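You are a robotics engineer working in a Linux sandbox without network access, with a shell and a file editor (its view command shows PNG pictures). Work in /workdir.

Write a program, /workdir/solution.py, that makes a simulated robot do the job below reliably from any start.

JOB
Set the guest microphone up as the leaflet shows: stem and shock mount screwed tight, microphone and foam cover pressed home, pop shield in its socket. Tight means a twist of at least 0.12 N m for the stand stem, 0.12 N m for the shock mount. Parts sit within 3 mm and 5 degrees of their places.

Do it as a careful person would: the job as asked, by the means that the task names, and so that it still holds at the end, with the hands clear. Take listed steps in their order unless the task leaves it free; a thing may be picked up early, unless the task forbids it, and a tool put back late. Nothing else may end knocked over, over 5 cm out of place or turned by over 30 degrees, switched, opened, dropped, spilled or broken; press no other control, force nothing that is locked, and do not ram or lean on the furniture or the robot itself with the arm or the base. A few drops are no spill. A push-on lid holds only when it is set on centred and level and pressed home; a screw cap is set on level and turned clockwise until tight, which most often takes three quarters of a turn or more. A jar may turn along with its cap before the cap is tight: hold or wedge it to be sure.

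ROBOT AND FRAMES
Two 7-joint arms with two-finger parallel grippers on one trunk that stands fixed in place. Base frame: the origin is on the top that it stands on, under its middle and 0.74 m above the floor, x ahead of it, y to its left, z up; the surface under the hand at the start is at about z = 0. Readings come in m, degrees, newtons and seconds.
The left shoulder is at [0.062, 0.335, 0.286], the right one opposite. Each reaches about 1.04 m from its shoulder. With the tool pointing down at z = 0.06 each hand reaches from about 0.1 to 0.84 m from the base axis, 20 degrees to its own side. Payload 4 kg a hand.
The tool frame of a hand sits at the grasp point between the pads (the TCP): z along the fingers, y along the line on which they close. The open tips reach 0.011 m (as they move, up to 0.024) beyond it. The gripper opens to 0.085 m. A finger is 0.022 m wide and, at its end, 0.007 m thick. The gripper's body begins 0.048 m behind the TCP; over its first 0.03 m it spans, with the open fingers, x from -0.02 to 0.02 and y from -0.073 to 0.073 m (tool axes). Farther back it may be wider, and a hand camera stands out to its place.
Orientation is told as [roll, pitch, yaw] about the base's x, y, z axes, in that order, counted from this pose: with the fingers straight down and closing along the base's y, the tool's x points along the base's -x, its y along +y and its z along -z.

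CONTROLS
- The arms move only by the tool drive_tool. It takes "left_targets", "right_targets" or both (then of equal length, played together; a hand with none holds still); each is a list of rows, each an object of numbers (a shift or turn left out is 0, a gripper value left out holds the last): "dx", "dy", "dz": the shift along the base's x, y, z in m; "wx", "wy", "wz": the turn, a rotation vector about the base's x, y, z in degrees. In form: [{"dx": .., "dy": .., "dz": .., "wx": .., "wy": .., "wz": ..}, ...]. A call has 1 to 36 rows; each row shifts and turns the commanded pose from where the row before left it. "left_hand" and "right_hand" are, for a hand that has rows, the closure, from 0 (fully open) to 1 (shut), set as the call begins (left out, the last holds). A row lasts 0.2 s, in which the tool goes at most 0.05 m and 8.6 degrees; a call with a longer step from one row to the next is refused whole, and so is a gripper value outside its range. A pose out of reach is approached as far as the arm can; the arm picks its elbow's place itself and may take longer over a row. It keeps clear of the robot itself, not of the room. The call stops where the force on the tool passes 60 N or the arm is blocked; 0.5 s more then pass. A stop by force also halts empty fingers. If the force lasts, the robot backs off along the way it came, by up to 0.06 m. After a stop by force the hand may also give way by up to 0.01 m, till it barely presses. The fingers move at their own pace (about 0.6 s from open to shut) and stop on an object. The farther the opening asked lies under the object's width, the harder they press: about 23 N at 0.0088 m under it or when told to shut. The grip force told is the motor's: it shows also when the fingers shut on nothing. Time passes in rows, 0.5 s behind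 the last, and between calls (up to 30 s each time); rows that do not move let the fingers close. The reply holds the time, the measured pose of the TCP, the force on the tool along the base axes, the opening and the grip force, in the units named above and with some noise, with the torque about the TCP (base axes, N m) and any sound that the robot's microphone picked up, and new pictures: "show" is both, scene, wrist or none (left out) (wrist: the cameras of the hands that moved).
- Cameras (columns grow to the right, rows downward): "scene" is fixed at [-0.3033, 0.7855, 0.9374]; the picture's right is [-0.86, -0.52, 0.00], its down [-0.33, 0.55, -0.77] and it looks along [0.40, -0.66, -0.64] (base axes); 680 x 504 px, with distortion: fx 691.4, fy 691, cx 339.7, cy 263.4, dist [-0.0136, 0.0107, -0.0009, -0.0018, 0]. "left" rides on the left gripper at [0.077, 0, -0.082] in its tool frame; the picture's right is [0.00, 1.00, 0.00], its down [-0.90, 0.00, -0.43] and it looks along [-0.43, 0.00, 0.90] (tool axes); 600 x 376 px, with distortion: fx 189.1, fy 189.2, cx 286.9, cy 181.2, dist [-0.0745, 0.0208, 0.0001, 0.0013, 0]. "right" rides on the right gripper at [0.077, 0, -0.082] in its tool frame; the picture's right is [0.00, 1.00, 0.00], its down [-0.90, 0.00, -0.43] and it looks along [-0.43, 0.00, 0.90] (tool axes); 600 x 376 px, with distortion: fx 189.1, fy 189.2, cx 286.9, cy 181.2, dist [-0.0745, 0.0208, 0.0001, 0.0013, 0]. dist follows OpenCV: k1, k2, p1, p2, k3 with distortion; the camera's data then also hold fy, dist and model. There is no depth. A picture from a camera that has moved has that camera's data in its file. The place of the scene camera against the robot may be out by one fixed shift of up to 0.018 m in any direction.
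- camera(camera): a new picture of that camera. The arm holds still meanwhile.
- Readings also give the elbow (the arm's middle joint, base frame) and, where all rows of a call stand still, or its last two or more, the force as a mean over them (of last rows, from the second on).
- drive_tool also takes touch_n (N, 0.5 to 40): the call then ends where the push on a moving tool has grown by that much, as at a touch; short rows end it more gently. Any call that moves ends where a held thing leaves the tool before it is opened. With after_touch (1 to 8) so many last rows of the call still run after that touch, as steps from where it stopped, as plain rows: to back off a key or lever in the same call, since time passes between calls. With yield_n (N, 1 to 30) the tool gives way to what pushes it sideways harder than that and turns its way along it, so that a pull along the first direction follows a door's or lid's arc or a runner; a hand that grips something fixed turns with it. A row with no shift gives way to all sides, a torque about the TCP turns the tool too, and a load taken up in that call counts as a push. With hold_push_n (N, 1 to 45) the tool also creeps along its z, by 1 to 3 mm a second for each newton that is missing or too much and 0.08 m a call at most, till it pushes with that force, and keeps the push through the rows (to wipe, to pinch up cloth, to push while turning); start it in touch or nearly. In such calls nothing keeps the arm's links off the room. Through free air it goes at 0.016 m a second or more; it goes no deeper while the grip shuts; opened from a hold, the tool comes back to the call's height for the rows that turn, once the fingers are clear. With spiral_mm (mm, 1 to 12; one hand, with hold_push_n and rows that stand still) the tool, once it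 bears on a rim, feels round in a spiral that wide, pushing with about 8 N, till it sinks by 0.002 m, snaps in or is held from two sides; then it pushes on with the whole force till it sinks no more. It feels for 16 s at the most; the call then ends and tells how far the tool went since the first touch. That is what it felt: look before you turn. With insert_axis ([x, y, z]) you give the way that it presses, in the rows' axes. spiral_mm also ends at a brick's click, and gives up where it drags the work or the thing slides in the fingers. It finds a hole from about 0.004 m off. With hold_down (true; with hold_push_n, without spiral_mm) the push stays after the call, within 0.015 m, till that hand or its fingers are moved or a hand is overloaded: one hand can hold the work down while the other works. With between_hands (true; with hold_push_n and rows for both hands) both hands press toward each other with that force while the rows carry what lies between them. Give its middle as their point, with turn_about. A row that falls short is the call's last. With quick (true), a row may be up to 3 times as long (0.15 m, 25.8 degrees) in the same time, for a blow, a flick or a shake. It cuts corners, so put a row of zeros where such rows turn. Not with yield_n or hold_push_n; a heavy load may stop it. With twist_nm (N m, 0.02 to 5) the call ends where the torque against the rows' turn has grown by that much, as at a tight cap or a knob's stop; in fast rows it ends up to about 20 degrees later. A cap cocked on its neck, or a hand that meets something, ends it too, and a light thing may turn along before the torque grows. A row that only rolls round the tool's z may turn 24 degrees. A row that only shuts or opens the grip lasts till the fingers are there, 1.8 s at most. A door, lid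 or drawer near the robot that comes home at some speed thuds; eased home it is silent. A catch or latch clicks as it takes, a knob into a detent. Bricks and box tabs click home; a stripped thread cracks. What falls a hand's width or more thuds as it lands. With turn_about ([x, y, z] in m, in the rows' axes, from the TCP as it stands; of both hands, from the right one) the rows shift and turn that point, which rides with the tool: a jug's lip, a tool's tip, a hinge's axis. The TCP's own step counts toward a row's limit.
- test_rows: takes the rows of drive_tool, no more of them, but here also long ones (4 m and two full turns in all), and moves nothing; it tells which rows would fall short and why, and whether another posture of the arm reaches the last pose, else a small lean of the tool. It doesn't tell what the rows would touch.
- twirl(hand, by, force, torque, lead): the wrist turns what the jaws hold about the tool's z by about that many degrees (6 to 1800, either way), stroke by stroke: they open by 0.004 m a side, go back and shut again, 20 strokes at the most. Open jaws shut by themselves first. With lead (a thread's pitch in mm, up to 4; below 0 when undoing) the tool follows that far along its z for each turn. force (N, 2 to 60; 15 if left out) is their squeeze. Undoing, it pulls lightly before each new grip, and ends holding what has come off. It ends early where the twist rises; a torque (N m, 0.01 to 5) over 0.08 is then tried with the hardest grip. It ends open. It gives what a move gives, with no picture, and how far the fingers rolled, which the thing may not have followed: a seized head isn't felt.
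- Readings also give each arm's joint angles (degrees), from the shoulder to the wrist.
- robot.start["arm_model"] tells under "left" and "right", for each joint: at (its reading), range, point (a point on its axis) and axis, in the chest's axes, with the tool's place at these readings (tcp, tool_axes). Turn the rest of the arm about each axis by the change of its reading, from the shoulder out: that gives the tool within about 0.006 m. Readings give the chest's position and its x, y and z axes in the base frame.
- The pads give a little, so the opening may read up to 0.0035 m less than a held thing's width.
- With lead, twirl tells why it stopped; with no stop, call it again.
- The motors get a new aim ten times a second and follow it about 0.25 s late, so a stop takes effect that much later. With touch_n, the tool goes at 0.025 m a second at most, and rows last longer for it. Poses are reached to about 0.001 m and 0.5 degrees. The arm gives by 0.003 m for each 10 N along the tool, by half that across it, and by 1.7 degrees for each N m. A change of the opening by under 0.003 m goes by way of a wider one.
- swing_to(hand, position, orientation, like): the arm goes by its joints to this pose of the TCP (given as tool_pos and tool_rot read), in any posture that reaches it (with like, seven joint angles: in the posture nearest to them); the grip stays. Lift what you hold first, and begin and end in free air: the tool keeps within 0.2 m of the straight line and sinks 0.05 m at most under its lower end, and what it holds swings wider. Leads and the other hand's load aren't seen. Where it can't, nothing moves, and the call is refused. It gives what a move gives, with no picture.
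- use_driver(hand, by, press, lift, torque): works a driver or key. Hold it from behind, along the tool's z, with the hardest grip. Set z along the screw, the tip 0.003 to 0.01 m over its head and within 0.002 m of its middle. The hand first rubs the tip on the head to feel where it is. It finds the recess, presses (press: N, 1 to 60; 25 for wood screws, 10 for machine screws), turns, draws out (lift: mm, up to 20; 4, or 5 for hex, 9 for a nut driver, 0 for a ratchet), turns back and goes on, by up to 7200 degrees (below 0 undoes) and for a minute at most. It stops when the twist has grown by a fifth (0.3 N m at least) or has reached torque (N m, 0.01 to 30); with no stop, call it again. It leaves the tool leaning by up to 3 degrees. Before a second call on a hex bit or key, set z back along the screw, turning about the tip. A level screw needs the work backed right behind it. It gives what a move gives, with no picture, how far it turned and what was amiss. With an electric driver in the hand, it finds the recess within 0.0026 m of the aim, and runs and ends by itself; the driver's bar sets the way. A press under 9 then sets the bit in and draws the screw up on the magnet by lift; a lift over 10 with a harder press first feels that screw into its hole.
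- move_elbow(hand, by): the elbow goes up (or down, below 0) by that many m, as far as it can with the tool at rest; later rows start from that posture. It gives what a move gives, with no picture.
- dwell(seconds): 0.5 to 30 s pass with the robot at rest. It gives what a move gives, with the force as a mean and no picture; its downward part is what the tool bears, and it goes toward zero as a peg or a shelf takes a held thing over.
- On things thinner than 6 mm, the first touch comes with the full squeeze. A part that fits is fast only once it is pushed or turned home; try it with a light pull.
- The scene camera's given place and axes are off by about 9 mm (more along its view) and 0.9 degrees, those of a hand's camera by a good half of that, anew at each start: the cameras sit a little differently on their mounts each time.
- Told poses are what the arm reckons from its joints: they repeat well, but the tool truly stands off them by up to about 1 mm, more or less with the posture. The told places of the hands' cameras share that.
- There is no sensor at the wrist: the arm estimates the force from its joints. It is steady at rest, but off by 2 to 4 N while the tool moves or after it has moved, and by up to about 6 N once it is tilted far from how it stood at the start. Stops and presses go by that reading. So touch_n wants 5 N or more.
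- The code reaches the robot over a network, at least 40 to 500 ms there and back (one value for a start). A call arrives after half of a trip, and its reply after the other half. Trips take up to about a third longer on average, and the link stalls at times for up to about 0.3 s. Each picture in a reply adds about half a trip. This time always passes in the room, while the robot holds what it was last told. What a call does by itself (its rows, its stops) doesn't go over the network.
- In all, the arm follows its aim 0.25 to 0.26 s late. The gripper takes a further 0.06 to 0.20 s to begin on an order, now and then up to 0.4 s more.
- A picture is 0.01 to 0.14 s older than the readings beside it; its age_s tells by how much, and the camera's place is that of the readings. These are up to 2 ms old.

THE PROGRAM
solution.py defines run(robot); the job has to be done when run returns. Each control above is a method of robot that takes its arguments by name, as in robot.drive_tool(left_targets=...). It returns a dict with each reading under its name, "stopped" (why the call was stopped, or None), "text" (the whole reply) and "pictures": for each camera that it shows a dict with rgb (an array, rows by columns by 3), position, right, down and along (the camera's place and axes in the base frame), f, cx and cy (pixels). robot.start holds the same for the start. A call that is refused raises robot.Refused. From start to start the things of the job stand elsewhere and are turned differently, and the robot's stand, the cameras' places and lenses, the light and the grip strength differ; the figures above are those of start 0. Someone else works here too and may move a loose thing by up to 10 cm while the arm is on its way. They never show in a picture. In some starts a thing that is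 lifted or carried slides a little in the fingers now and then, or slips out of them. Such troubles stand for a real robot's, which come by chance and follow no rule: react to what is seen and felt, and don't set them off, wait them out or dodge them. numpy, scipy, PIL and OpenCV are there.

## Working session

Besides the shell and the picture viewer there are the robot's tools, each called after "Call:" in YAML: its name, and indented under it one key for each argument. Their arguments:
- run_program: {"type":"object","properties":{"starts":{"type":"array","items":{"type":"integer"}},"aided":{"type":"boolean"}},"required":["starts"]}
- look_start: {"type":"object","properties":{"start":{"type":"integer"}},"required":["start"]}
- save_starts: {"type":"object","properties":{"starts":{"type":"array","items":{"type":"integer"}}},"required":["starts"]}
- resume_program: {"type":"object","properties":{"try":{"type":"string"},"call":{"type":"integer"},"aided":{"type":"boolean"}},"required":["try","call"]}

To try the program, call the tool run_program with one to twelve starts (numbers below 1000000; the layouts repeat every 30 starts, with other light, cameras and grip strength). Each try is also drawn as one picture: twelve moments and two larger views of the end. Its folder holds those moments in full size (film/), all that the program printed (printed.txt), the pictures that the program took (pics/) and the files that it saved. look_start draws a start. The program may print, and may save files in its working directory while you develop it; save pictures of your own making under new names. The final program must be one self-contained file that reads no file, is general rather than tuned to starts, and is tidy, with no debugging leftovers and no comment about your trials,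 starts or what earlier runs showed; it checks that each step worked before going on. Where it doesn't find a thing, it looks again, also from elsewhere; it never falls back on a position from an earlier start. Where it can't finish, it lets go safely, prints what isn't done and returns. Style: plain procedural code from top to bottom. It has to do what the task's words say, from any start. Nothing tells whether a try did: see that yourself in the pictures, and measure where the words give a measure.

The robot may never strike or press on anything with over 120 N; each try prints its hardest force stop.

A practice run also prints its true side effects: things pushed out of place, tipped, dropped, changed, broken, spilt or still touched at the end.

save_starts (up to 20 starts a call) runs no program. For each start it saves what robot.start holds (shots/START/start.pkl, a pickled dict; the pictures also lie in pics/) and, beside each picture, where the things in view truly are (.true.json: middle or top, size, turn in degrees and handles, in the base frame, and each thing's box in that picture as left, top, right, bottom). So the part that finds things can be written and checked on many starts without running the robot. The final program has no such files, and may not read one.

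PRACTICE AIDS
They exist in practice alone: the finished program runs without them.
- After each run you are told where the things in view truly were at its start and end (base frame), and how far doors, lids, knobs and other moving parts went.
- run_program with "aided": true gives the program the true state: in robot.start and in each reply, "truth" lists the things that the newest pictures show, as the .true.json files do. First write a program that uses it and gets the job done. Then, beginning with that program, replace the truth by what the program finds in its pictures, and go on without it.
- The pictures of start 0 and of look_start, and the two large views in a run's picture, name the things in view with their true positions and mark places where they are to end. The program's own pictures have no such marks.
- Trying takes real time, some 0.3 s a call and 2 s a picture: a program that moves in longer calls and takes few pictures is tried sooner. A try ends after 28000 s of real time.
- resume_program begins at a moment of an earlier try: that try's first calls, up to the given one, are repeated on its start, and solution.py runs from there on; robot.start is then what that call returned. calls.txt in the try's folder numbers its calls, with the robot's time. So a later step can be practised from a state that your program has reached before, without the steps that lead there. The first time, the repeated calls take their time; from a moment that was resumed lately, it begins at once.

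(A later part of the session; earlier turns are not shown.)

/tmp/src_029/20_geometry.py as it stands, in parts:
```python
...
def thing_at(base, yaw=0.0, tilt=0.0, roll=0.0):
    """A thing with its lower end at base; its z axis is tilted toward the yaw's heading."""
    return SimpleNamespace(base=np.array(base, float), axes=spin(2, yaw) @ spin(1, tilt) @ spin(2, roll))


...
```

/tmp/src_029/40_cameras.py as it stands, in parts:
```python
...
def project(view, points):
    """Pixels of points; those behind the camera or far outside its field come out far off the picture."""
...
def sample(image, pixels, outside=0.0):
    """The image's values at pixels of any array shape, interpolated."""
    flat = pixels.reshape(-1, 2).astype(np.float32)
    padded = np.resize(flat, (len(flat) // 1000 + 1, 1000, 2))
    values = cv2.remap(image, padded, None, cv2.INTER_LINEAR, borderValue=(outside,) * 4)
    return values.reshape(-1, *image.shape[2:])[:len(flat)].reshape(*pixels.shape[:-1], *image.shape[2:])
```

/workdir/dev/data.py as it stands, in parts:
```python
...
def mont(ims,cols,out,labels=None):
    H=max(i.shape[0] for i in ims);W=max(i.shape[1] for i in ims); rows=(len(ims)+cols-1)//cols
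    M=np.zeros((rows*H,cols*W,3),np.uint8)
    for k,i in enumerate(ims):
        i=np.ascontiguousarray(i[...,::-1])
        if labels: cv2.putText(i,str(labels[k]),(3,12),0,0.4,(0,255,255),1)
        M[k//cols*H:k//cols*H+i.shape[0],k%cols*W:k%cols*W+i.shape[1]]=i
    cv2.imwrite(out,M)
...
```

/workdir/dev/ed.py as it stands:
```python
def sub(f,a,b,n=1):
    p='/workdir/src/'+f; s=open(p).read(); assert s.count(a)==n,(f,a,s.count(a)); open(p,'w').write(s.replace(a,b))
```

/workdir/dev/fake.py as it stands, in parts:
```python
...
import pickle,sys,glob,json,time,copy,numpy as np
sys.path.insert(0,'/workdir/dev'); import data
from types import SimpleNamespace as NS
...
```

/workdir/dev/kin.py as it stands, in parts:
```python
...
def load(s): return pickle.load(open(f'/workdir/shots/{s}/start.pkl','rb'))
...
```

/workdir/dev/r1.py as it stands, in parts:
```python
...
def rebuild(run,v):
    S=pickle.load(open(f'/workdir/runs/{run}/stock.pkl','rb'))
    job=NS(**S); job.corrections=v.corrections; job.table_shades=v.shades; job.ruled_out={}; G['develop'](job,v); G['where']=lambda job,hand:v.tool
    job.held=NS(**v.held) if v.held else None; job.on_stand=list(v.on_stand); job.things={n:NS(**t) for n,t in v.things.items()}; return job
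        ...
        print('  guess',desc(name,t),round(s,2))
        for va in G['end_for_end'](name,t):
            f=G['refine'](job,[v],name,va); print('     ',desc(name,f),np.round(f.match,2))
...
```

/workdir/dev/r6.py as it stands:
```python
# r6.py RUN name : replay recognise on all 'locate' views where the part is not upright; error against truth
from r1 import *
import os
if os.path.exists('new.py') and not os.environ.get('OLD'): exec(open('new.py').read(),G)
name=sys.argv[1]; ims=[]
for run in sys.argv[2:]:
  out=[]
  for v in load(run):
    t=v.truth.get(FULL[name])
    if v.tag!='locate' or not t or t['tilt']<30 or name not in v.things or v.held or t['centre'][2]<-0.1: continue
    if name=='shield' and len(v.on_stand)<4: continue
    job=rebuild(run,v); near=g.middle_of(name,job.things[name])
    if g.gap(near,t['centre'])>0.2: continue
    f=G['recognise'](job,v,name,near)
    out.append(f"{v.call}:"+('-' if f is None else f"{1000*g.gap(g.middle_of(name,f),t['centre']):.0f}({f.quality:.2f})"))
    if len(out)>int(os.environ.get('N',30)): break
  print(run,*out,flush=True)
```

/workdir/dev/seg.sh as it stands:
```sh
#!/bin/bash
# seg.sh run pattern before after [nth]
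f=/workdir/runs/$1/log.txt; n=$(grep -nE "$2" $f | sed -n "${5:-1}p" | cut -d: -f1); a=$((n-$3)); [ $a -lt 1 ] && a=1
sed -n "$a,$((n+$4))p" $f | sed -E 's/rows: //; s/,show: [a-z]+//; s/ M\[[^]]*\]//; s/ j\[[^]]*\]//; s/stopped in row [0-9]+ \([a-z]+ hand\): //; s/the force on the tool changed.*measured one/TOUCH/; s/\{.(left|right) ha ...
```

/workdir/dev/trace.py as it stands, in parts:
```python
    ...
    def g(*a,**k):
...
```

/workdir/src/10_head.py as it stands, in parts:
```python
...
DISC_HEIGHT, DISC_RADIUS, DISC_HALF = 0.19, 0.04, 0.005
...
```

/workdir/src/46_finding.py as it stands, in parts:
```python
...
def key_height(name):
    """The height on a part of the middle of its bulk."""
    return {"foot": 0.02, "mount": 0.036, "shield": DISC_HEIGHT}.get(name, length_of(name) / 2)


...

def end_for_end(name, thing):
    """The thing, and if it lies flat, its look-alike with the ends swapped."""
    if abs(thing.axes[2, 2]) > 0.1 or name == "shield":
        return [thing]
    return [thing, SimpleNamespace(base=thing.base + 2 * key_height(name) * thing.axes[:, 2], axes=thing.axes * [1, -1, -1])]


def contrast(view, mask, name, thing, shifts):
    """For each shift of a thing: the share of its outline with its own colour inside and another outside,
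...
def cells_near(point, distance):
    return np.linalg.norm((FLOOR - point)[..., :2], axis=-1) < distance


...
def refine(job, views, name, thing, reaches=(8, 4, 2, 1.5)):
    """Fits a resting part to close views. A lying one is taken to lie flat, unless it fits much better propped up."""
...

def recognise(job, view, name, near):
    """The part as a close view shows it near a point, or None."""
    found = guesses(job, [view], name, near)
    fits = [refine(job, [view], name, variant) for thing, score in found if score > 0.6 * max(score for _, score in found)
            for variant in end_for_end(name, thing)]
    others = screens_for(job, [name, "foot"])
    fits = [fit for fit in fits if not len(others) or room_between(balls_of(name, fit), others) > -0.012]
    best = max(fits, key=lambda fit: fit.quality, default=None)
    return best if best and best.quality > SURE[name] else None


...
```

View /workdir/pics/a.png

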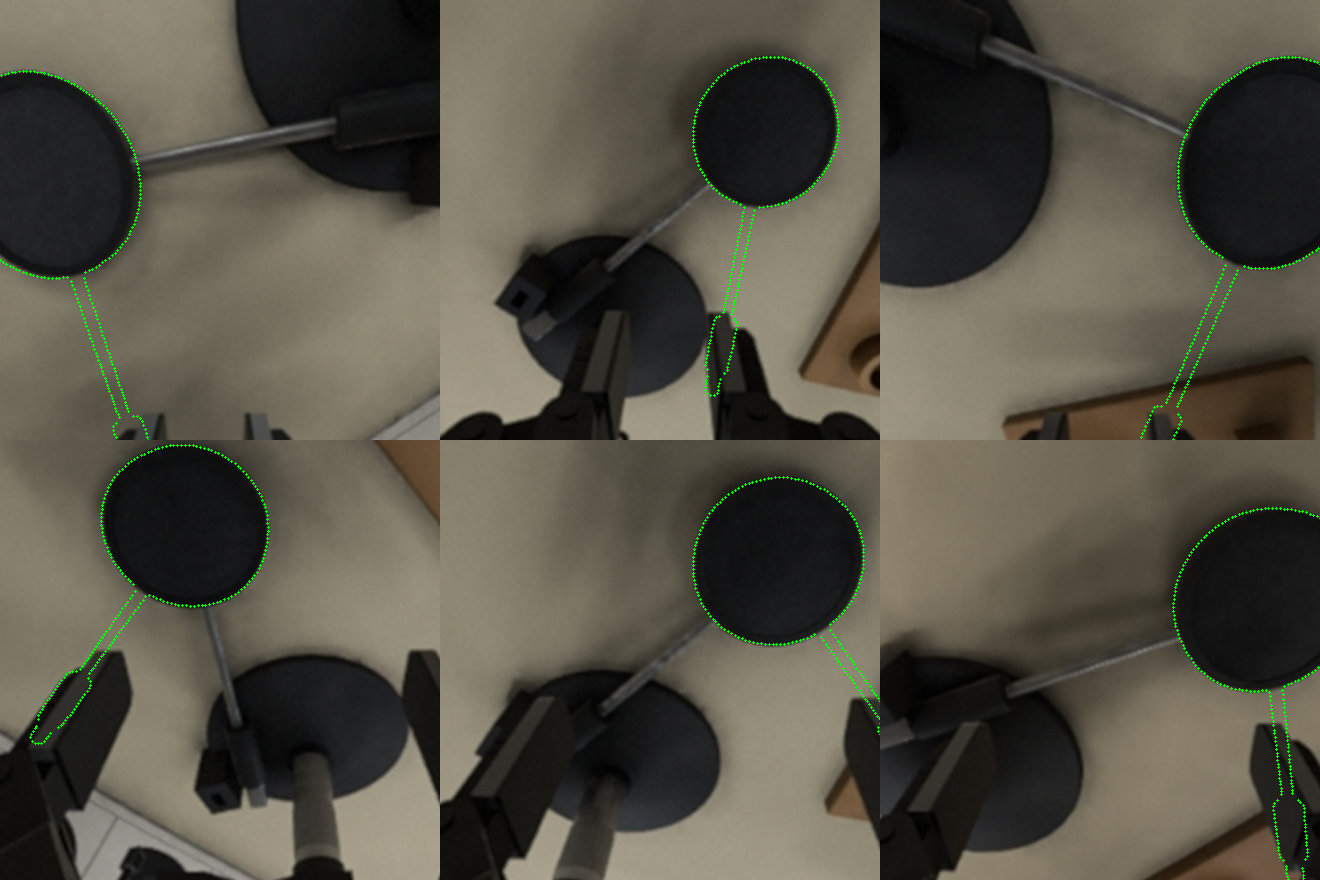

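```bash
cd /workdir/dev; cat > /tmp/e2.py <<'E'
import sys; sys.path.insert(0,'/workdir/dev')
from ed import sub
sub('46_finding.py','''def end_for_end(name, thing):
    """The thing, and if it lies flat, its look-alike with the ends swapped."""
    if abs(thing.axes[2, 2]) > 0.1 or name == "shield":
        return [thing]
    return [thing, SimpleNamespace(base=thing.base + 2 * key_height(name) * thing.axes[:, 2], axes=thing.axes * [1, -1, -1])]


''','')
sub('46_finding.py','''def recognise(job, view, name, near):''','''def turned_to_shaft(view, shield, tilt):
    """The flat shield at a tilt, turned about its disc to where the thin shaft shows; and how clearly it does."""
    disc = shield.base + DISC_HEIGHT * shield.axes[:, 2]
    probes = np.array([[(0, y, -out) for y in (-0.007, 0.007, -0.002, 0, 0.002)] for out in np.linspace(0.045, 0.12, 10)])
    turns = np.array([thing_at(disc, yaw, tilt).axes for yaw in range(360)])
    pixels = project(view, disc + np.einsum("tij,pqj->tpqi", turns, probes))
    colours = sample(view.smooth, pixels)
    steps = np.linalg.norm(colours[:, :, :2, None] - colours[:, :, None], axis=-1)
    ridge = np.maximum(steps[..., 2:].min(axis=2).max(axis=2) - steps[..., 0, 1] / 2, 0)
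    clearness = (ridge / (ridge + 8) * sample(view.clear, pixels).min(axis=2)).mean(axis=1)
    axes = turns[clearness.argmax()]
    return SimpleNamespace(base=disc - DISC_HEIGHT * axes[:, 2], axes=axes), clearness.max()


def look_alikes(job, view, name, thing):
    """What a rough find may really be: a lying part may have its ends swapped, a flat shield point any way."""
    if abs(thing.axes[2, 2]) > 0.1:
        return [thing]
    if name == "shield":
        fit = refine(job, [view], name, thing)
        turned = (turned_to_shaft(view, fit, tilt) for tilt in (90, 96))
        return [shield for shield, clearness in turned if clearness > 0.3] or [thing]
    swapped = SimpleNamespace(base=thing.base + 2 * key_height(name) * thing.axes[:, 2], axes=thing.axes * [1, -1, -1])
    return [thing, swapped]


def recognise(job, view, name, near):''')
sub('46_finding.py','for variant in end_for_end(name, thing)]','for variant in look_alikes(job, view, name, thing)]')
E
python /tmp/e2.py; sed -i "s/G\['end_for_end'\](name,t)/G['look_alikes'](job,v,name,t)/" r1.py; grep -l end_for_end *.py; cat > new.py <<'E'
_t=turned_to_shaft
def turned_to_shaft(*a):
    r=_t(*a); print(f'[{r[1]:.2f}]',end=''); return r
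E
(python r6.py shield 029_start36 > /tmp/o1 2>&1 & N=4 python r6.py shield 029_start31 029_start32 029_start35 029_start41 029_start44 029_start45 > /tmp/o2 2>&1; wait); cat /tmp/o1 /tmp/o2; rm new.py
```

```text
[0.19][0.17][0.16][0.15][0.14][0.15][0.77][0.77][0.56][0.53][0.75][0.76][0.66][0.65][0.62][0.64][0.68][0.69][0.51][0.61][0.77][0.79][0.72][0.71][0.56][0.56][0.56][0.63][0.56][0.53][0.48][0.49][0.39][0.40][0.64][0.62][0.65][0.63][0.55][0.60][0.22][0.30][0.73][0.74][0.64][0.63][0.35][0.33][0.68][0.69][0.25][0.25][0.65][0.68][0.59][0.58][0.73][0.73][0.63][0.64][0.29][0.29]029_start36 610:- 614:- 618:- 652:1(0.72) 845:2(0.74) 849:2(0.74) 853:1(0.78) 856:2(0.82) 859:2(0.67) 872:1(0.89) 877:3(0.75) 911:2(0.76) 915:2(0.70) 919:1(0.90) 922:1(0.73) 926:3(0.61) 930:8(0.69) 934:3(0.76) 937:2(0.72) 940:3(0.82) 954:2(0.82) 958:2(0.79) 969:3(0.77) 972:2(0.82) 976:2(0.65) 989:8(0.64) 995:2(0.68) 1000:1(0.78) 1006:2(0.69) 1040:2(0.63) 1053:8(0.63)
[0.74][0.76][0.80][0.79][0.80][0.78][0.82][0.72][0.62][0.52]029_start31 564:2(0.82) 567:2(0.87) 607:3(0.78) 619:2(0.75) 629:3(0.76)
[0.70][0.72][0.68][0.70]029_start32 483:3(0.86) 486:2(0.81)
[0.77][0.77][0.74][0.70]029_start35 787:1(0.94) 790:1(0.87)
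[0.21][0.17][0.23][0.21][0.24][0.22][0.36][0.35][0.20][0.20]029_start41 595:- 600:- 603:- 636:120(0.52) 645:2(0.84)
[0.36][0.29][0.65][0.64][0.65][0.64][0.63][0.68][0.60][0.60][0.62][0.61]029_start44 508:40(0.51) 512:3(0.88) 537:1(0.92) 540:1(0.89)
[0.27][0.32][0.16][0.15][0.21][0.21][0.74][0.74]029_start45 512:- 518:- 523:- 552:1(0.74)
```

```bash
cd /workdir; sed -i 's/clearness > 0.3\] or/clearness > 0.4] or/' src/46_finding.py; f=runs/029_start33/log.txt; n=$(grep -n 'TEST DROP mount' $f | head -1| cut -d: -f1); tail -n +$n $f | grep -E '^!!|^>|  = (fit_held|take |recognise mount|guess_place mount)|swing|SHORT|test_' | sed -E 's/ cpu[0-9.]+//; s/ q-1.00//; s/\b0\.([0-9])/.\1/g; s/ M\[[^]]*\]//' | cut -c1-200 | head -70; grep -E '^ *(3|33)\b' layouts.txt | cut -c1-600
```

```text
!! TEST DROP mount [.251, -.009, .137]
!! SETBACK in travel right : the mount slipped out of the fingers
> regain_footing
> install mount
>> fetch mount
>>> take mount
>>>> locate mount
  = recognise mount None
  = recognise mount None
  = recognise mount None
>>>>> survey
271 [772.4] swing r {position: [.178,-.275,.42],orientation: [.0,.0,-65.0],like: [25.0,-25.034,.0,103.56,-.0,101.474,90.0]} -> p[.1776,-.2749,.4196] r[-.1,.2,-65.0] F[1.5,-.5,1.3] o0.0 j[26,-25,1,104,
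272 [779.9] swing r {position: [-.024,-.43,.42],orientation: [.0,.0,140.0],like: [-130.0,-25.034,.0,103.56,-.0,101.474,90.0]} -> p[-.0237,-.4301,.4196] r[-.1,.2,139.9] F[3.0,.1,.0] o0.0 j[-123,-25,4,1
273 [781.7] swing r {position: [-.138,-.528,.42],orientation: [.0,.0,135.0],like: [-135.0,-4.548,.0,90.109,-.0,94.439,90.0]} -> p[-.139,-.5281,.42] r[-.1,.0,134.8] F[2.5,-.4,.0] o0.0 j[-130,-5,5,90,0,
274 [783.5] swing l {position: [-.024,.43,.42],orientation: [.0,.0,-140.0],like: [-130.0,-25.034,.0,103.56,.0,101.474,90.0]} -> p[-.0233,.4289,.4202] r[-.2,.1,-140.0] F[.0,1.7,-.4] o0.0 j[-124,-25,3,1
275 [791.0] swing l {position: [.178,.275,.42],orientation: [.0,.0,65.0],like: [25.0,-25.034,.0,103.56,.0,101.474,90.0]} -> p[.1778,.2748,.4194] r[.0,-.2,65.1] F[-.3,.7,-1.6] o0.0 j[26,-25,0,104,0,101
  = guess_place mount mid[.1,.068,.024] z0.0480 y0.0 t180.0 TRUE [.099,.066,.024] y-54.0 t180 z0.0
  = recognise mount mid[.0995,.067,.024] z0.0480 y0.0 t180.0 q0.91 TRUE [.099,.066,.024] y-54.0 t180 z0.0
  = take mount held mount base[-.0065,-.0,-.0255] axis[.252,.0,.968] mid[.0991,.0669,.0692] z0.0932 y0.1 t180.0 TRUE [.098,.067,.069] y-54.0 t180 z0.045
>>> set_down
  = fit_held held mount base[-.0063,-.0002,-.0265] axis[.246,.0,.969] mid[.0996,.0674,.0699] z0.0939 y165.7 t179.6 TRUE [.099,.067,.069] y-54.0 t180 z0.045
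!! SETBACK in travel left : no free way for the left hand
!! SETBACK in travel left : no free way for the left hand
!! SETBACK in travel left : no free way for the left hand
!! SETBACK in travel left : no free way for the left hand
!! SETBACK in travel left : no free way for the left hand
> regain_footing
> install mount
>> fetch mount
>>> set_down
  = fit_held held mount base[-.0064,-.0,-.0266] axis[.24,.0,.971] mid[.0998,.0667,.0897] z0.1137 y172.4 t179.3 TRUE [.099,.067,.089] y-54.0 t180 z0.065
!! SETBACK in travel left : no free way for the left hand
!! SETBACK in travel left : no free way for the left hand
!! SETBACK in travel left : no free way for the left hand
!! SETBACK in travel left : no free way for the left hand
!! SETBACK in travel left : no free way for the left hand
> regain_footing
> install mount
>> fetch mount
>>> set_down
  = fit_held held mount base[-.0036,-.0002,-.0122] axis[.24,.0,.971] mid[.0991,.0673,.0952] z0.1192 y172.4 t179.3 TRUE [.099,.067,.095] y-52.0 t179 z0.07
!! SETBACK in travel left : no free way for the left hand
!! SETBACK in travel left : the mount slipped out of the fingers
> regain_footing
> install mount
>> fetch mount
>>> take mount
>>>> locate mount
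  = recognise mount None
  = recognise mount None
  = recognise mount None
>>>>> survey
339 [1040.6] swing l {position: [.178,.275,.42],orientation: [.0,.0,65.0],like: [25.0,-25.034,.0,103.56,.0,101.474,90.0]} -> p[.1774,.275,.4195] r[-.1,-.3,65.0] F[-.3,.8,-1.6] o0.0 j[25,-25,0,104,0,10
340 [1048.1] swing l {position: [-.024,.43,.42],orientation: [.0,.0,-140.0],like: [-130.0,-25.034,.0,103.56,.0,101.474,90.0]} -> p[-.0237,.4296,.4205] r[.1,.2,-140.0] F[.9,.1,-1.0] o0.0 j[-123,-25,4,1
341 [1049.9] swing l {position: [-.138,.528,.42],orientation: [.0,.0,-135.0],like: [-135.0,-4.548,.0,90.109,.0,94.439,90.0]} -> p[-.1386,.5279,.4196] r[.1,-.1,-135.2] F[.7,-.9,-1.3] o0.0 j[-130,-5,5,9
342 [1051.7] swing r {position: [-.024,-.43,.42],orientation: [.0,.0,140.0],like: [-130.0,-25.034,.0,103.56,-.0,101.474,90.0]} -> p[-.0229,-.4295,.42] r[.1,.1,140.1] F[2.6,-3.0,-1.2] o0.0 j[-124,-25,3
343 [1059.2] swing r {position: [.178,-.275,.42],orientation: [.0,.0,-65.0],like: [25.0,-25.034,.0,103.56,-.0,101.474,90.0]} -> p[.1778,-.2751,.4193] r[-.1,-.1,-64.9] F[4.6,-.4,-.2] o0.0 j[26,-25,1,10
  = guess_place mount mid[.428,.576,.024] z0.0000 y0.0 t0.0 TRUE [.446,.625,.024] y-55.0 t180 z0.0
359 [1106.1] swing r {position: [.178,-.275,.42],orientation: [.0,.0,-65.0],like: [25.0,-25.034,.0,103.56,-.0,101.474,90.0]} -> p[.1778,-.2751,.4201] r[.1,.3,-65.0] F[1.8,-1.2,-.2] o0.0 j[26,-25,1,104
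360 [1113.6] swing r {position: [-.024,-.43,.42],orientation: [.0,.0,140.0],like: [-130.0,-25.034,.0,103.56,-.0,101.474,90.0]} -> p[-.0232,-.4298,.4198] r[.0,.2,140.1] F[.8,-1.8,.2] o0.0 j[-123,-25,4,
361 [1115.4] swing r {position: [-.138,-.528,.42],orientation: [.0,.0,135.0],like: [-135.0,-4.548,.0,90.109,-.0,94.439,90.0]} -> p[-.1382,-.5284,.4197] r[.0,.1,135.2] F[3.1,-.7,.4] o0.0 j[-130,-5,5,90
362 [1117.2] swing l {position: [-.024,.43,.42],orientation: [.0,.0,-140.0],like: [-130.0,-25.034,.0,103.56,.0,101.474,90.0]} -> p[-.0235,.4292,.4196] r[.0,.0,-140.0] F[1.1,1.4,-.9] o0.0 j[-123,-25,3,
363 [1124.7] swing l {position: [.178,.275,.42],orientation: [.0,.0,65.0],like: [25.0,-25.034,.0,103.56,.0,101.474,90.0]} -> p[.1781,.2753,.4198] r[.2,.0,65.3] F[1.1,.8,-3.2] o0.0 j[26,-25,0,104,0,102
  = recognise mount None
  = recognise mount None
  = recognise mount None
  = guess_place mount mid[.4831,-.2439,.0241] z0.0100 y24.0 t54.0 TRUE [.446,.625,.024] y-55.0 t180 z0.0
381 [1181.4] swing l {position: [.178,.275,.42],orientation: [.0,.0,65.0],like: [25.0,-25.034,.0,103.56,.0,101.474,90.0]} -> p[.1772,.2754,.4201] r[-.1,.0,64.9] F[-.1,-.1,-1.0] o0.0 j[26,-25,1,104,0,1
382 [1188.9] swing l {position: [-.024,.43,.42],orientation: [.0,.0,-140.0],like: [-130.0,-25.034,.0,103.56,.0,101.474,90.0]} -> p[-.0234,.43,.4194] r[.1,.0,-140.0] F[.7,1.0,-1.5] o0.0 j[-123,-25,3,10
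383 [1190.7] swing l {position: [-.138,.528,.42],orientation: [.0,.0,-135.0],like: [-135.0,-4.548,.0,90.109,.0,94.439,90.0]} -> p[-.1382,.5279,.4202] r[.1,.2,-135.1] F[.8,.1,-2.4] o0.0 j[-129,-5,6,90,
```

```bash
cd /workdir; f=runs/029_start33/log.txt; n=$(grep -n 'TEST DROP mount' $f | head -1| cut -d: -f1);  W=210 dev/seg.sh 029_start33 'no free way for the left' 12 14 1; echo ...; W=210 dev/seg.sh 029_start33 'travel left : the mount slipped' 8 3 1; tail -n +$n $f | grep -E '  = (guess_place mount|recognise mount)' | sed -E 's/ cpu[0-9.]+//; s/ q-1.00//; s/\b0\.([0-9])/.\1/g' | cut -c1-150 | uniq -c | sed -n 4,40p;  head -c 1500 layouts.txt
```

```text
291 [841.6] drive l {(2,[0,0,0,0,0,0]),left_hand: .176} -> p[.1262,.1129,.0938] r[.1,.2,60.1] F[-.2,.1,-1.4] o0.0704  
293 [849.8] drive l {(36,[-.0109,-.046,.0131,10.7,6.2,120.0])} -> p[.1147,.0669,.107] r[-.2,-14.7,-179.7] F[.2,.6,-1.0] o0.0704  
294 [850.7] drive l {(1,[0,0,-.0272,0,0,0])} -> p[.1146,.0668,.0797] r[-.2,-14.7,-179.8] F[.5,.8,-.4] o0.0704  
295 [851.6] drive l {(1,[0,0,0,0,0,0])} -> p[.1149,.0666,.0801] r[-.1,-14.6,-179.8] F[.4,1.0,-.5] o0.0704  
296 [852.9] drive l {(1,[0,0,0,0,0,0])} -> p[.1149,.0666,.0801] r[-.1,-14.6,-179.8] F[.3,1.0,-.7] o0.0704  
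297 [856.2] drive l {(13,[-.0156,0,-.0584,0,0,0]),touch_n: 9} -> p[.0993,.0674,.0217] r[-.1,-14.6,-179.8] F[.9,.8,-.6] o0.0704  
298 [857.7] drive l {(2,[0,0,0,0,0,0]),left_hand: 1.0} -> p[.0995,.067,.0219] r[0,-14.6,-179.8] F[.3,1.0,-.9] o0.0547  
299 [859.6] drive l {(6,[0,0,.045,0,0,0])} -> p[.099,.0669,.0669] r[0,-14.6,-179.8] F[1.2,-.2,-1.4] o0.0547  
  = take mount held mount base[-.0065,0,-.0255] axis[.252,0,.968] mid[.0991,.0669,.0692] z0.0932 y0.1 t180.0 TRUE [.098,.067,.069] y-54.0 t180 z0.045
>>> set_down
300 [860.7] drive l {(1,[0,0,0,0,0,0])} -> p[.0992,.0672,.0666] r[-.1,-14.6,-179.8] F[1.3,.4,-.8] o0.0547  
  = fit_held held mount base[-.0063,-.0002,-.0265] axis[.246,0,.969] mid[.0996,.0674,.0699] z0.0939 y165.7 t179.6 TRUE [.099,.067,.069] y-54.0 t180 z0.045
!! SETBACK in travel left : no free way for the left hand
!! SETBACK in travel left : no free way for the left hand
!! SETBACK in travel left : no free way for the left hand
!! SETBACK in travel left : no free way for the left hand
!! SETBACK in travel left : no free way for the left hand
> regain_footing
301 [888.2] drive l {(3,[0,0,.02,0,0,0])} -> p[.0996,.0666,.0866] r[-.1,-14.6,-179.8] F[1.3,.2,-4.0] o0.0547  
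> install mount
>> fetch mount
>>> set_down
302 [889.2] drive l {(1,[0,0,0,0,0,0])} -> p[.0996,.0667,.0864] r[-.1,-14.6,-179.8] F[1.6,.4,-4.0] o0.0547  
  = fit_held held mount base[-.0064,0,-.0266] axis[.24,0,.971] mid[.0998,.0667,.0897] z0.1137 y172.4 t179.3 TRUE [.099,.067,.089] y-54.0 t180 z0.065
!! SETBACK in travel left : no free way for the left hand
!! SETBACK in travel left : no free way for the left hand
!! SETBACK in travel left : no free way for the left hand
...
>> fetch mount
>>> set_down
304 [914.5] drive l {(1,[0,0,0,0,0,0])} -> p[.0998,.0671,.1065] r[-.1,-14.6,-179.8] F[.7,-.3,-1.9] o0.0544  
  = fit_held held mount base[-.0036,-.0002,-.0122] axis[.24,0,.971] mid[.0991,.0673,.0952] z0.1192 y172.4 t179.3 TRUE [.099,.067,.095] y-52.0 t179 z0.07
!! SETBACK in travel left : no free way for the left hand
306 [931.7] drive l {(36,[.1305,.1439,.012,43.5,-6.4,131.8])} -> p[.23,.2106,.1187] r[-20.3,22.8,-45.6] F[.1,.4,-1.3] o0.0536  
307 [939.6] drive l {(36,[.1091,.0609,-.0218,-9.2,21.7,119.3])} -> p[.3399,.2717,.0964] r[-28.1,52.0,68.5] F[-.2,1.7,-4.6] o0.0536  
308 [947.2] drive l {(36,[.0173,.2244,-.0009,-20.2,-7.4,62.1])} -> p[.371,.5464,.1035] r[-35.5,71.2,134.7] F[-.3,-1.3,-4.4] o0.0 the held thing left the tool; the commanded pose is now the measured one 
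!! SETBACK in travel left : the mount slipped out of the fingers
> regain_footing
309 [948.7] drive l {(2,[0,0,0,0,0,0]),left_hand: .176} -> p[.3711,.5462,.1036] r[-35.5,71.2,134.8] F[-.8,-1.8,-4.4] o0.0704  
> install mount
      3   = recognise mount None
      1   = guess_place mount mid[.428,.576,.024] z0.0000 y0.0 t0.0 TRUE [.446,.625,.024] y-55.0 t180 z0.0
      3   = recognise mount None
      1   = guess_place mount mid[.4831,-.2439,.0241] z0.0100 y24.0 t54.0 TRUE [.446,.625,.024] y-55.0 t180 z0.0
      3   = recognise mount None
      1   = guess_place mount mid[.5151,-.2399,.0241] z0.0100 y24.0 t54.0 TRUE [.446,.625,.024] y-55.0 t180 z0.0
      6   = recognise mount None
      1   = guess_place mount mid[.428,.5849,.0272] z0.0272 y-48.0 t90.0 TRUE [.446,.625,.024] y-55.0 t180 z0.0
      3   = recognise mount None
      1   = guess_place mount mid[.456,.5729,.0272] z0.0272 y-48.0 t90.0 TRUE [.446,.625,.024] y-55.0 t180 z0.0
      3   = recognise mount None
      1   = guess_place mount mid[.456,.5729,.0272] z0.0272 y-48.0 t90.0 TRUE [.446,.625,.024] y-55.0 t180 z0.0
      3   = recognise mount None
      1   = guess_place mount mid[.428,.576,.024] z0.0000 y0.0 t0.0 TRUE [.446,.625,.024] y-55.0 t180 z0.0
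      3   = recognise mount None
      1   = guess_place mount mid[.4911,-.2399,.0241] z0.0100 y24.0 t54.0 TRUE [.446,.625,.024] y-55.0 t180 z0.0
      3   = recognise mount None
      1   = guess_place mount mid[.4911,-.2399,.0241] z0.0100 y24.0 t54.0 TRUE [.446,.625,.024] y-55.0 t180 z0.0
      3   = recognise mount None
      1   = guess_place mount mid[.428,.576,.024] z0.0000 y0.0 t0.0 TRUE [.446,.625,.024] y-55.0 t180 z0.0
      3   = recognise mount None
      1   = guess_place mount mid[.46,.5849,.0272] z0.0272 y-48.0 t90.0 TRUE [.446,.625,.024] y-55.0 t180 z0.0
      3   = recognise mount None
      1   = guess_place mount mid[.46,.5849,.0272] z0.0272 y-48.0 t90.0 TRUE [.446,.625,.024] y-55.0 t180 z0.0
      3   = recognise mount None
      1   = guess_place mount mid[.428,.576,.024] z0.0000 y0.0 t0.0 TRUE [.446,.625,.024] y-55.0 t180 z0.0
      3   = recognise mount None
      1   = guess_place mount mid[.4733,-.2281,.0272] z0.0272 y-96.0 t90.0 TRUE [.446,.625,.024] y-55.0 t180 z0.0
      3   = recognise mount None
      1   = guess_place mount mid[.46,.5849,.0272] z0.0272 y-48.0 t90.0 TRUE [.446,.625,.024] y-55.0 t180 z0.0
      3   = recognise mount None
--- 0 [0.5404, 0.0621, 0.2872] [0.0, 0.0, 0.0] [0.3761, -0.2646, 0.3458] [0.0, 0.0, 0.0] cam [-0.3033  0.7855  0.9374] 189 (376, 600, 3)
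    foam cover           [0.199, -0.363, 0.027] [0.054, 0.054, 0.054] -90.0 0 [0.0, 0.054] 
    guest microphone     [0.169, -0.279, 0.058] [0.038, 0.037, 0.115] -89.0 0 [0.0, 0.115] 
    microphone leaflet   [0.555, 0.009, 0.133] [0.42, 0.193, 0.265] -89.0 0 [0.0, 0.265] 
    parts block          [0.316, -0.38, 0.019] [0.17, 0.09, 0.037] -93.0 0 [0.0, 0.037] 
    pop shield           [0.314, -0.43, 0.128] [0.017, 0.08, 0.23] -93.0 0 [0.013, 0.243] 
    shock mount          [0.329, 0.303, 0.024] [0.055, 0.055, 0.048] 122.0 0 [0.0, 0.048] 
    stand foot           [0.327, -0.141, 0.019] [0.141, 0.136, 0.038] 57.0 0 [0.0, 0.038] 
    stand stem           [0.224, 0.343, 0.036] [0.023, 0.023, 0.072] 118.0 0 [0.0, 0.072] 
--- 1 [0.376, -0.0133, 0.2631] [0.0, 0.0, 0.0] [0.4172, -0.6263, 0.3109] [0.0, 0.0, 0.0] cam [-0.1125 -1.2441  0.8972] 189 (376, 600, 3)
    foam cover           [0.357, -0.487, 0.027] [0.054, 0.054, 0.054] -172.0 0 [0.0, 0.054] 
    guest microphone     [0.154, -0.27, 0.058] [0.038, 0.037, 0.115] -174.0 0 [0.0, 0.115] 
    microphone leaflet   [0.542, -0.189, 0.133] [0.42, 0.193, 0.265] -85.0 0 [0.0, 0.265] 
    peg board            [0.195, 0.14, 0.011] [0.17, 0.08, 0.022] -90.0 0 [0.0, 0.023] 
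    pop shield           [0.099, -0.544, 0.128] [0.017, 0.08, 0.23] -82.0 0 [0.013, 0.243] 
    shock mount          [0.186, -0.021, 0.
```

```bash
cd /workdir/dev; python - <<'E'
from r1 import *
V=[v for v in load('029_start33') if v.call>309 and v.call<380]
ims=[];L=[]
for v in V:
    job=rebuild('029_start33',v); u=g.project(v,np.array([.446,.625,.024]))
    if (u>0).all() and (u<[600,376]).all():
        im=v.rgb.copy(); cv2.circle(im,tuple(u.astype(int)),22,(0,255,0),1); ims.append(im); L.append(f'{v.call} {v.tag}')
print(L); mont(ims[:6],2,'/workdir/pics/a.png',L)
print(job.table[g.cells_near([.446,.625,0],0.004)], job.table[g.cells_near([.43,.58,0],0.004)])
E
```

```text
['314 locate', '318 locate', '323 locate', '326 survey', '331 survey', '335 survey', '347 survey', '368 locate', '372 locate', '376 locate']
[0. 0. 0. 0.] [0.028 0.028]
```

View /workdir/pics/a.png

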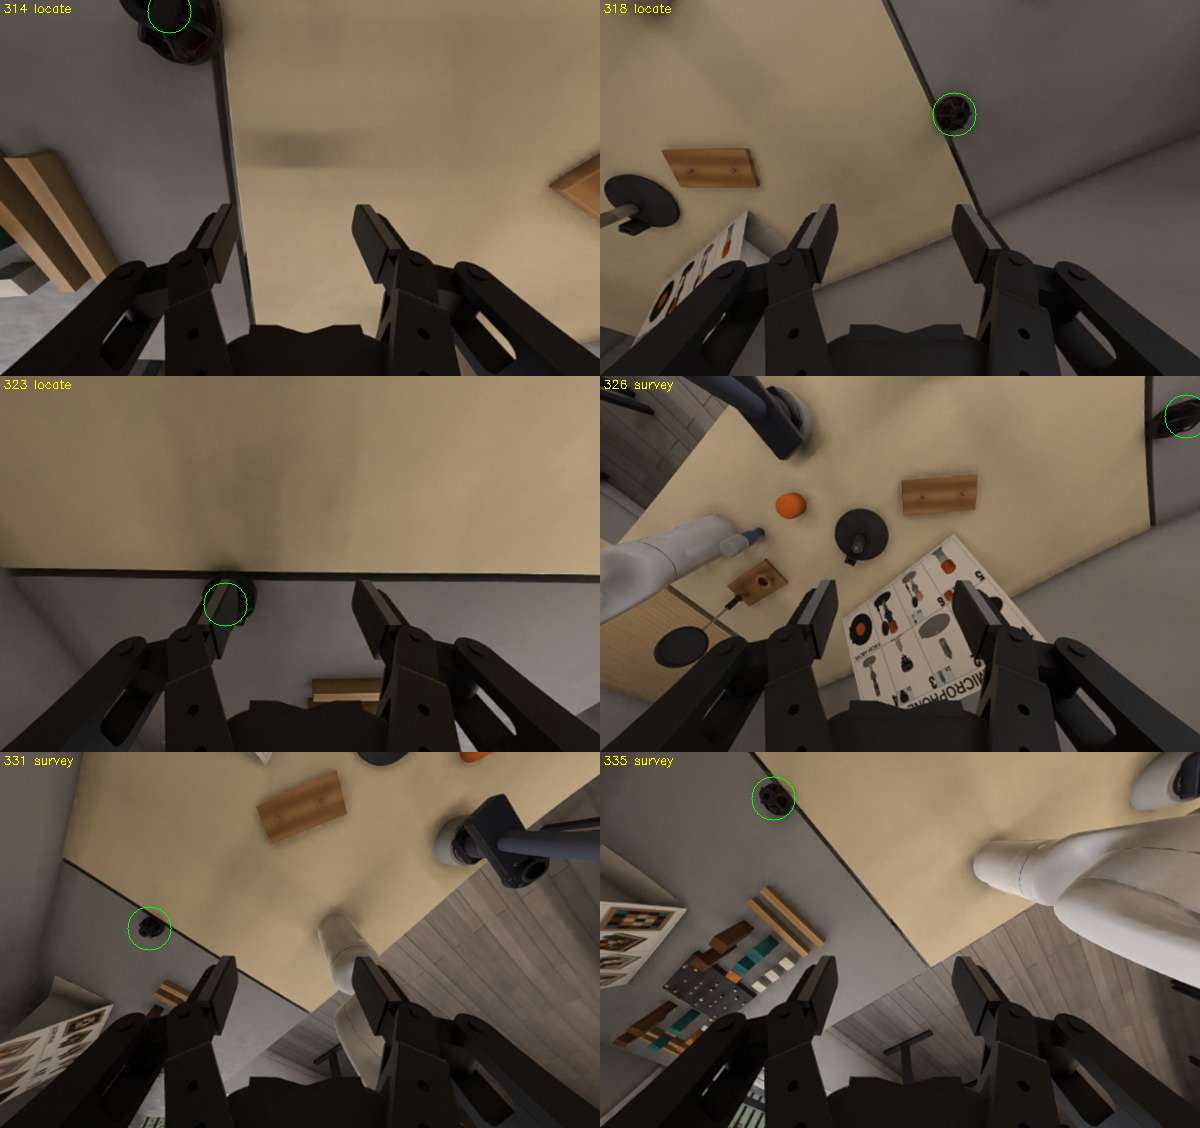

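```bash
cd /workdir; W=200 dev/seg.sh 029_start35 'did not get hold of the foam' 13 0 1; W=200 dev/seg.sh 029_start35 'shove foam : no way' 3 22 1 | grep -v '^>'; cat dev/fake.py | head -120
```

```text
579 [1589.2] swing r {position: [-.024,-.43,.42],orientation: [0,0,140.0],like: [-130.0,-25.034,0,103.56,0,101.474,90.0]} -> p[-.0234,-.4291,.4198] r[0,.3,139.9] F[2.0,-1.1,.4] o0.0  
580 [1596.7] swing r {position: [.178,-.275,.42],orientation: [0,0,-65.0],like: [25.0,-25.034,0,103.56,0,101.474,90.0]} -> p[.1778,-.2756,.4197] r[-.1,-.1,-65.1] F[2.5,-.9,.9] o0.0  
581 [1598.4] drive r {(2,[0,0,0,0,0,0]),right_hand: .0} -> p[.178,-.2754,.4204] r[0,-.1,-65.2] F[2.3,-.8,0] o0.0851  
582 [1599.7] drive r {(2,[0,0,0,0,0,0]),right_hand: .176} -> p[.178,-.2755,.4204] r[-.1,-.1,-65.2] F[2.3,-.8,-.2] o0.07  
584 [1607.9] drive r {(36,[-.0655,.4917,-.2993,-17.4,27.7,-164.9])} -> p[.1121,.2172,.121] r[-.7,-47.6,130.7] F[2.1,-.8,-.8] o0.07  
585 [1609.0] drive r {(2,[0,0,-.0537,0,0,0])} -> p[.113,.217,.0667] r[-.7,-47.6,130.8] F[1.6,.1,.9] o0.07  
586 [1611.2] move_ r {by: .4} -> p[.1126,.2167,.0671] r[-.7,-47.5,130.7] F[1.1,.1,.1] o0.07  SHORT
587 [1612.2] drive r {(1,[0,0,0,0,0,0])} -> p[.1127,.2167,.067] r[-.7,-47.5,130.7] F[1.2,-.3,-.2] o0.07  
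588 [1613.6] drive r {(2,[-.0026,-.0086,.008,-2.9,-1.8,-7.9])} -> p[.1097,.2083,.0745] r[0,-44.0,122.1] F[2.2,.4,.3] o0.07  
589 [1616.3] drive r {(10,[-.0173,.0278,-.0337,0,0,0]),touch_n: 9} -> p[.0929,.2363,.0403] r[.1,-44.0,122.1] F[1.2,-1.3,1.5] o0.07  
590 [1618.2] drive r {(2,[0,0,0,0,0,0]),right_hand: 1.0} -> p[.0933,.2364,.0419] r[.1,-44.1,122.2] F[2.2,-.9,3.0] o0.0103  
591 [1620.0] drive r {(2,[0,0,0,0,0,0]),right_hand: .176} -> p[.0926,.2368,.0409] r[.3,-44.1,122.0] F[2.1,-.8,-.4] o0.07  
592 [1621.7] drive r {(5,[.0177,-.0284,.0343,0,0,0])} -> p[.1105,.2081,.0757] r[.2,-44.1,122.0] F[1.8,.1,1.5] o0.07  
!! SETBACK in take foam : the fingers did not get hold of the foam
639 [1757.3] move_ l {by: .4} -> p[-.0284,.2092,.3251] r[.3,.3,-150.1] F[.4,0,.2] o0.0851  SHORT
640 [1758.2] drive l {(1,[0,0,0,0,0,0])} -> p[-.0284,.2092,.3252] r[.3,.3,-150.1] F[-.1,.7,.2] o0.0851  
  = recognise foam mid[.0367,.2573,.027] z0.0000 y0.0 t0.0 q0.97 TRUE [.037,.257,.027] y-61.0 t180 z0.0
!! SETBACK in shove foam : no way to do it within reach
642 [1768.6] drive l {(36,[.0414,-.0249,.0202,0,0,-109.9])} -> p[.0137,.1843,.346] r[.1,.2,99.9] F[1.0,.1,2.4] o0.0851  
643 [1776.5] drive l {(36,[.0497,-.0109,0,0,0,-113.0])} -> p[.0634,.1733,.3457] r[0,.5,-12.9] F[-.5,-.1,2.9] o0.0851  
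644 [1780.9] drive l {(18,[.0216,.0004,-.0652,0,0,-47.1])} -> p[.0839,.1736,.2807] r[.1,.3,-60.2] F[2.8,.7,3.8] o0.0851  
645 [1783.6] move_ l {by: .4} -> p[.0839,.1736,.2808] r[0,.2,-60.1] F[.9,.1,1.3] o0.0851  SHORT
646 [1784.5] drive l {(1,[0,0,0,0,0,0])} -> p[.0839,.1737,.2808] r[0,.2,-60.1] F[.6,.6,1.0] o0.0851  
  = recognise foam mid[.0357,.2576,.027] z0.0000 y0.0 t0.0 q0.94 TRUE [.037,.257,.027] y-61.0 t180 z0.0
648 [1791.8] drive l {(24,[.0926,.1017,.141,0,0,125.0])} -> p[.1763,.2753,.422] r[0,.5,65.0] F[.3,-3.3,.4] o0.0851  
649 [1792.8] move_ l {by: .4} -> p[.1765,.2751,.422] r[.1,.4,64.8] F[.3,-2.2,1.5] o0.0851  SHORT
650 [1794.8] drive l {(2,[0,0,0,0,0,0]),left_hand: 1.0} -> p[.1765,.2751,.4219] r[.1,.4,64.8] F[.1,-3.1,2.3] o0.0  
651 [1796.8] swing l {position: [.178,.275,.42],orientation: [0,0,65.0],like: [25.0,-25.034,0,103.56,0,101.474,90.0]} -> p[.1781,.2752,.4201] r[-.2,0,64.8] F[.4,-.4,2.3] o0.0  
652 [1804.3] swing l {position: [-.024,.43,.42],orientation: [0,0,-140.0],like: [-130.0,-25.034,0,103.56,0,101.474,90.0]} -> p[-.0233,.4292,.4197] r[0,0,-140.0] F[1.7,.5,.5] o0.0  
653 [1806.1] swing l {position: [-.138,.528,.42],orientation: [0,0,-135.0],like: [-135.0,-4.548,0,90.109,0,94.439,90.0]} -> p[-.1384,.5284,.4198] r[0,.1,-135.3] F[2.1,-1.2,2.5] o0.0  
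654 [1807.9] swing r {position: [-.024,-.43,.42],orientation: [0,0,140.0],like: [-130.0,-25.034,0,103.56,0,101.474,90.0]} -> p[-.023,-.4293,.4202] r[0,.1,140.0] F[1.9,-.8,1.4] o0.0  
655 [1815.4] swing r {position: [.178,-.275,.42],orientation: [0,0,-65.0],like: [25.0,-25.034,0,103.56,0,101.474,90.0]} -> p[.1775,-.2748,.4198] r[-.1,-.2,-65.0] F[3.0,-.3,.9] o0.0  
656 [1817.3] drive r {(2,[0,0,0,0,0,0]),right_hand: .0} -> p[.1775,-.2748,.4197] r[-.1,-.2,-65.0] F[2.8,-.9,.4] o0.0851  
657 [1818.7] drive r {(2,[0,0,0,0,0,0]),right_hand: .176} -> p[.1775,-.2748,.4196] r[-.1,-.2,-65.0] F[2.5,-1.2,.4] o0.0704  
659 [1826.0] drive r {(30,[-.1521,.5221,-.3313,-.6,-9.5,110.4])} -> p[.0254,.2469,.0879] r[-.2,-14.5,45.0] F[1.1,-2.4,1.0] o0.0704  
# kinematic stand-in for planning tests: perception is replaced by the true state
import pickle,sys,glob,json,time,copy,numpy as np
sys.path.insert(0,'/workdir/dev'); import data
from types import SimpleNamespace as NS
from scipy.spatial.transform import Rotation
G={}; data.src(G); g=NS(**G)
def stock(s):
    return pickle.load(open('/workdir/dev/stocks.pkl','rb'))[s]
class Fake:
    class Refused(Exception): pass
    def __init__(s,world):
        s.world=world; s.pose={h:np.array([0.28,0.17*k,0.4,0,0,0.]) for h,k in g.SIDE.items()}; s.open={h:0.0852 for h in g.SIDE}; s.held=None; s.t=0; s.drop=None; s.turned={}; s.events=[]; s.minroom=(1,None)
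        s.start=s.reply()
    def reply(s,**k):
        r=dict(stopped=None,text='',time=s.t)
        for h,p in s.pose.items():
            a=G['posture'](h,p); s.last=getattr(s,'last',{}); a=a or s.last.get(h); s.last[h]=a
            r[h+'_tool_pos']=p[:3].tolist(); r[h+'_tool_rot']=Rotation.from_matrix(g.tool_axes(p)@g.FINGERS_DOWN).as_euler('xyz',degrees=True).tolist()
            r[h+'_opening']=s.open[h]; r[h+'_elbow']=a.elbow.tolist(); r[h+'_joint angles']=a.joints; r[h+'_contact_force']=[0,0,0]
        r.update(k); return r
    def test_rows(s,**k): return dict(text='')
    def move_elbow(s,**k): return s.reply()
    def swing_to(s,hand,position,orientation,like):
        s.pose[hand]=g.pose_of(position,Rotation.from_euler('xyz',orientation,degrees=True).as_matrix()@g.FINGERS_DOWN); s.t+=3; return s.reply()
    def twirl(s,hand,by,**k):
        n=s.near(hand); s.t+=9; done=min(by,1440-s.turned.get(n,0)); s.turned[n]=s.turned.get(n,0)+done; s.pose[hand][3]=g.wrap(s.pose[hand][3]-done)
        s.world[n].base[2]=g.PARTS[n].seat+0.006*(1-s.turned[n]/1440)
        return s.reply(stopped='torque asked for' if done<by else None,**{'fingers rolled':done})
    def near(s,h):
        best=None
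        for n,t in s.world.items():
            if n=='foot': continue
            loc=(s.pose[h][:3]-t.base)@t.axes
            if np.hypot(*loc[:2])<0.022 and 0.003<loc[2]<g.length_of(n): best=n
        return best
    def drive_tool(s,touch_n=None,show=None,**k):
        heard=''
        for h in g.SIDE:
            if h+'_hand' in k:
                o=0.0852*(1-k[h+'_hand']); n=s.near(h) if not s.held or s.held.hand!=h else s.held.name
                if n:
                    z=((s.pose[h][:3]-s.world[n].base)@s.world[n].axes)[2]; w=g.PARTS[n].width if n!='shield' or z>0.16 else 0.0166 if z<0.07 else 0.006
                    if n=='mic' and z<0.035: w=0.0246
                    if o<w and s.open[h]>=w-1e-6: o=w; s.held=G['grasp_of'](h,n,s.world[n],s.pose[h],w); s.travelled=0
                    elif s.held and s.held.hand==h: s.held=None
                s.open[h]=o; s.t+=0.6
            for r in k.get(h+'_targets',[]):
                v=[r.get(x,0) for x in('dx','dy','dz','wx','wy','wz')]; p=s.pose[h]; s.t+=0.2
                assert np.linalg.norm(v[:3])<=0.05 and (np.linalg.norm(v[3:])<=8.6 or (np.linalg.norm(v[3:])<=24 and np.linalg.norm(v[:3])<1e-9)),v
                p=s.pose[h]=g.pose_of(p[:3]+v[:3],Rotation.from_rotvec(v[3:],degrees=True).as_matrix()@g.tool_axes(p))
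                if s.held and s.held.hand==h:
                    n=s.held.name; t=s.world[n]=NS(base=p[:3]+g.tool_axes(p)@s.held.base,axes=g.tool_axes(p)@s.held.axes); s.travelled+=np.hypot(*v[:2])
                    if s.drop and s.drop(s,n): s.held=None; s.open[h]=0; return s.reply(stopped='the held thing left the tool')
                    if touch_n and g.stands(t) and g.gap(t.base,s.world['foot'].base)<0.07 and t.base[2]<g.PARTS[n].seat:
                        s.pose[h][2]+=g.PARTS[n].seat-t.base[2]; t.base[2]=g.PARTS[n].seat; return s.reply(stopped='force changed',heard='snap')
        s.t+=0.7; return s.reply()
def simulate(layout,drop=None,verbose=False,done=(),edit=None,skip=()):
    S=copy.deepcopy(stock(layout)); world=S['world']
    if edit: edit(world,S)
    R=Fake(world); R.drop=drop; R.S=S; J=[]
    def cp(t,q=1.0): return NS(base=t.base.copy(),axes=t.axes.copy(),quality=q,match=[1.0],slot_shows=True)
    def take_stock(job):
        J.append(job); job.table=S['table']; job.wood=S['wood']; job.leaflet=S['leaflet']; job.wall=S['wall']; job.things={n:cp(t) for n,t in world.items()}; G['map_boards'](job)
        for n in done: job.on_stand.append(n); job.things[n]=G['seat_of'](job,n); world[n]=cp(job.things[n])
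        if 'after' in S: S['after'](job,world)
        R.job=job
    def take_view(job,hand): R.t+=1; return NS(hand=hand,tool=G['where'](job,hand))
    def recognise(job,view,name,near): return cp(world[name]) if g.gap(g.middle_of(name,world[name]),near)<0.16 else None
    def guess_place(job,views,name,ruled_out=()): job.things[name]=cp(world[name]); return True
    def stand_in(job,view): G['set_stand'](job,cp(world['foot'])); return True
    G.update(take_stock=take_stock,take_view=take_view,recognise=recognise,guess_place=guess_place,stand_in=stand_in,fit_held=lambda job,v,felt=0:None,feel_depth=lambda job,seat,turn:0.0,fit_outline=lambda v,name,thing,*a:cp(world[name]),
             refine=lambda job,v,name,thing,**k:cp(world[name]),seen_height=lambda job,h,n:world[n].base[2],unfold=lambda job:None,has_left=lambda *a:False)
    if 'orig' not in G:
        G['orig']={n:G[n] for n in 'install take set_down hand_over travel line_up look_at fetch shove'.split()}
    def wrap(n):
        def f(job,*a,**k):
            if n=='install' and a[0] in list(done)+list(skip): return
            if time.process_time()-t0>60: raise TimeoutError
            if n=='shove': R.events.append('SHOVE')
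            if n in('take','set_down','hand_over'): R.events.append(n[0]+(':'+a[0] if n=='take' else ''))
            try:
                r=G['orig'][n](job,*a,**k)
                if n=='shove': world[a[0]]=cp(job.things[a[0]])
                if n=='take': R.events[-1]+=f"{job.held.hand[0].upper()}{g.slant_of(R.pose[job.held.hand]):.0f}/{g.upright_slant(job.held):.0f}"
                return r
            except (G['Setback'],G['Slip']) as e:
                if not getattr(e,'told',0):
                    R.events.append(f'!{n}:{str(e)[:22]}'); e.told=1
                    if verbose: verbose(n,job,a,e)
                raise
        return f
    for n in G['orig']: G[n]=wrap(n)
    out=[]; G['print']=lambda *a:out.append(a[0]); t0=time.process_time()
    try: G['run'](R)
    except TimeoutError: out.append('TIMEOUT')
    R.out=out; R.cpu=time.process_time()-t0; return R
def squeeze(ev):
    o=[]
    for e in ev:
        if o and o[-1][0]==e: o[-1][1]+=1
        else: o.append([e,1])
    return ' '.join(e+(f'x{k}' if k>1 else '') for e,k in o)
if __name__=='__main__':
    for s in (map(int,sys.argv[1:]) if sys.argv[1:] else range(30)):
        R=simulate(s); print(s,f't{R.t:.0f} cpu{R.cpu:.0f}',squeeze(R.events)[:330],*R.out,flush=True)
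```

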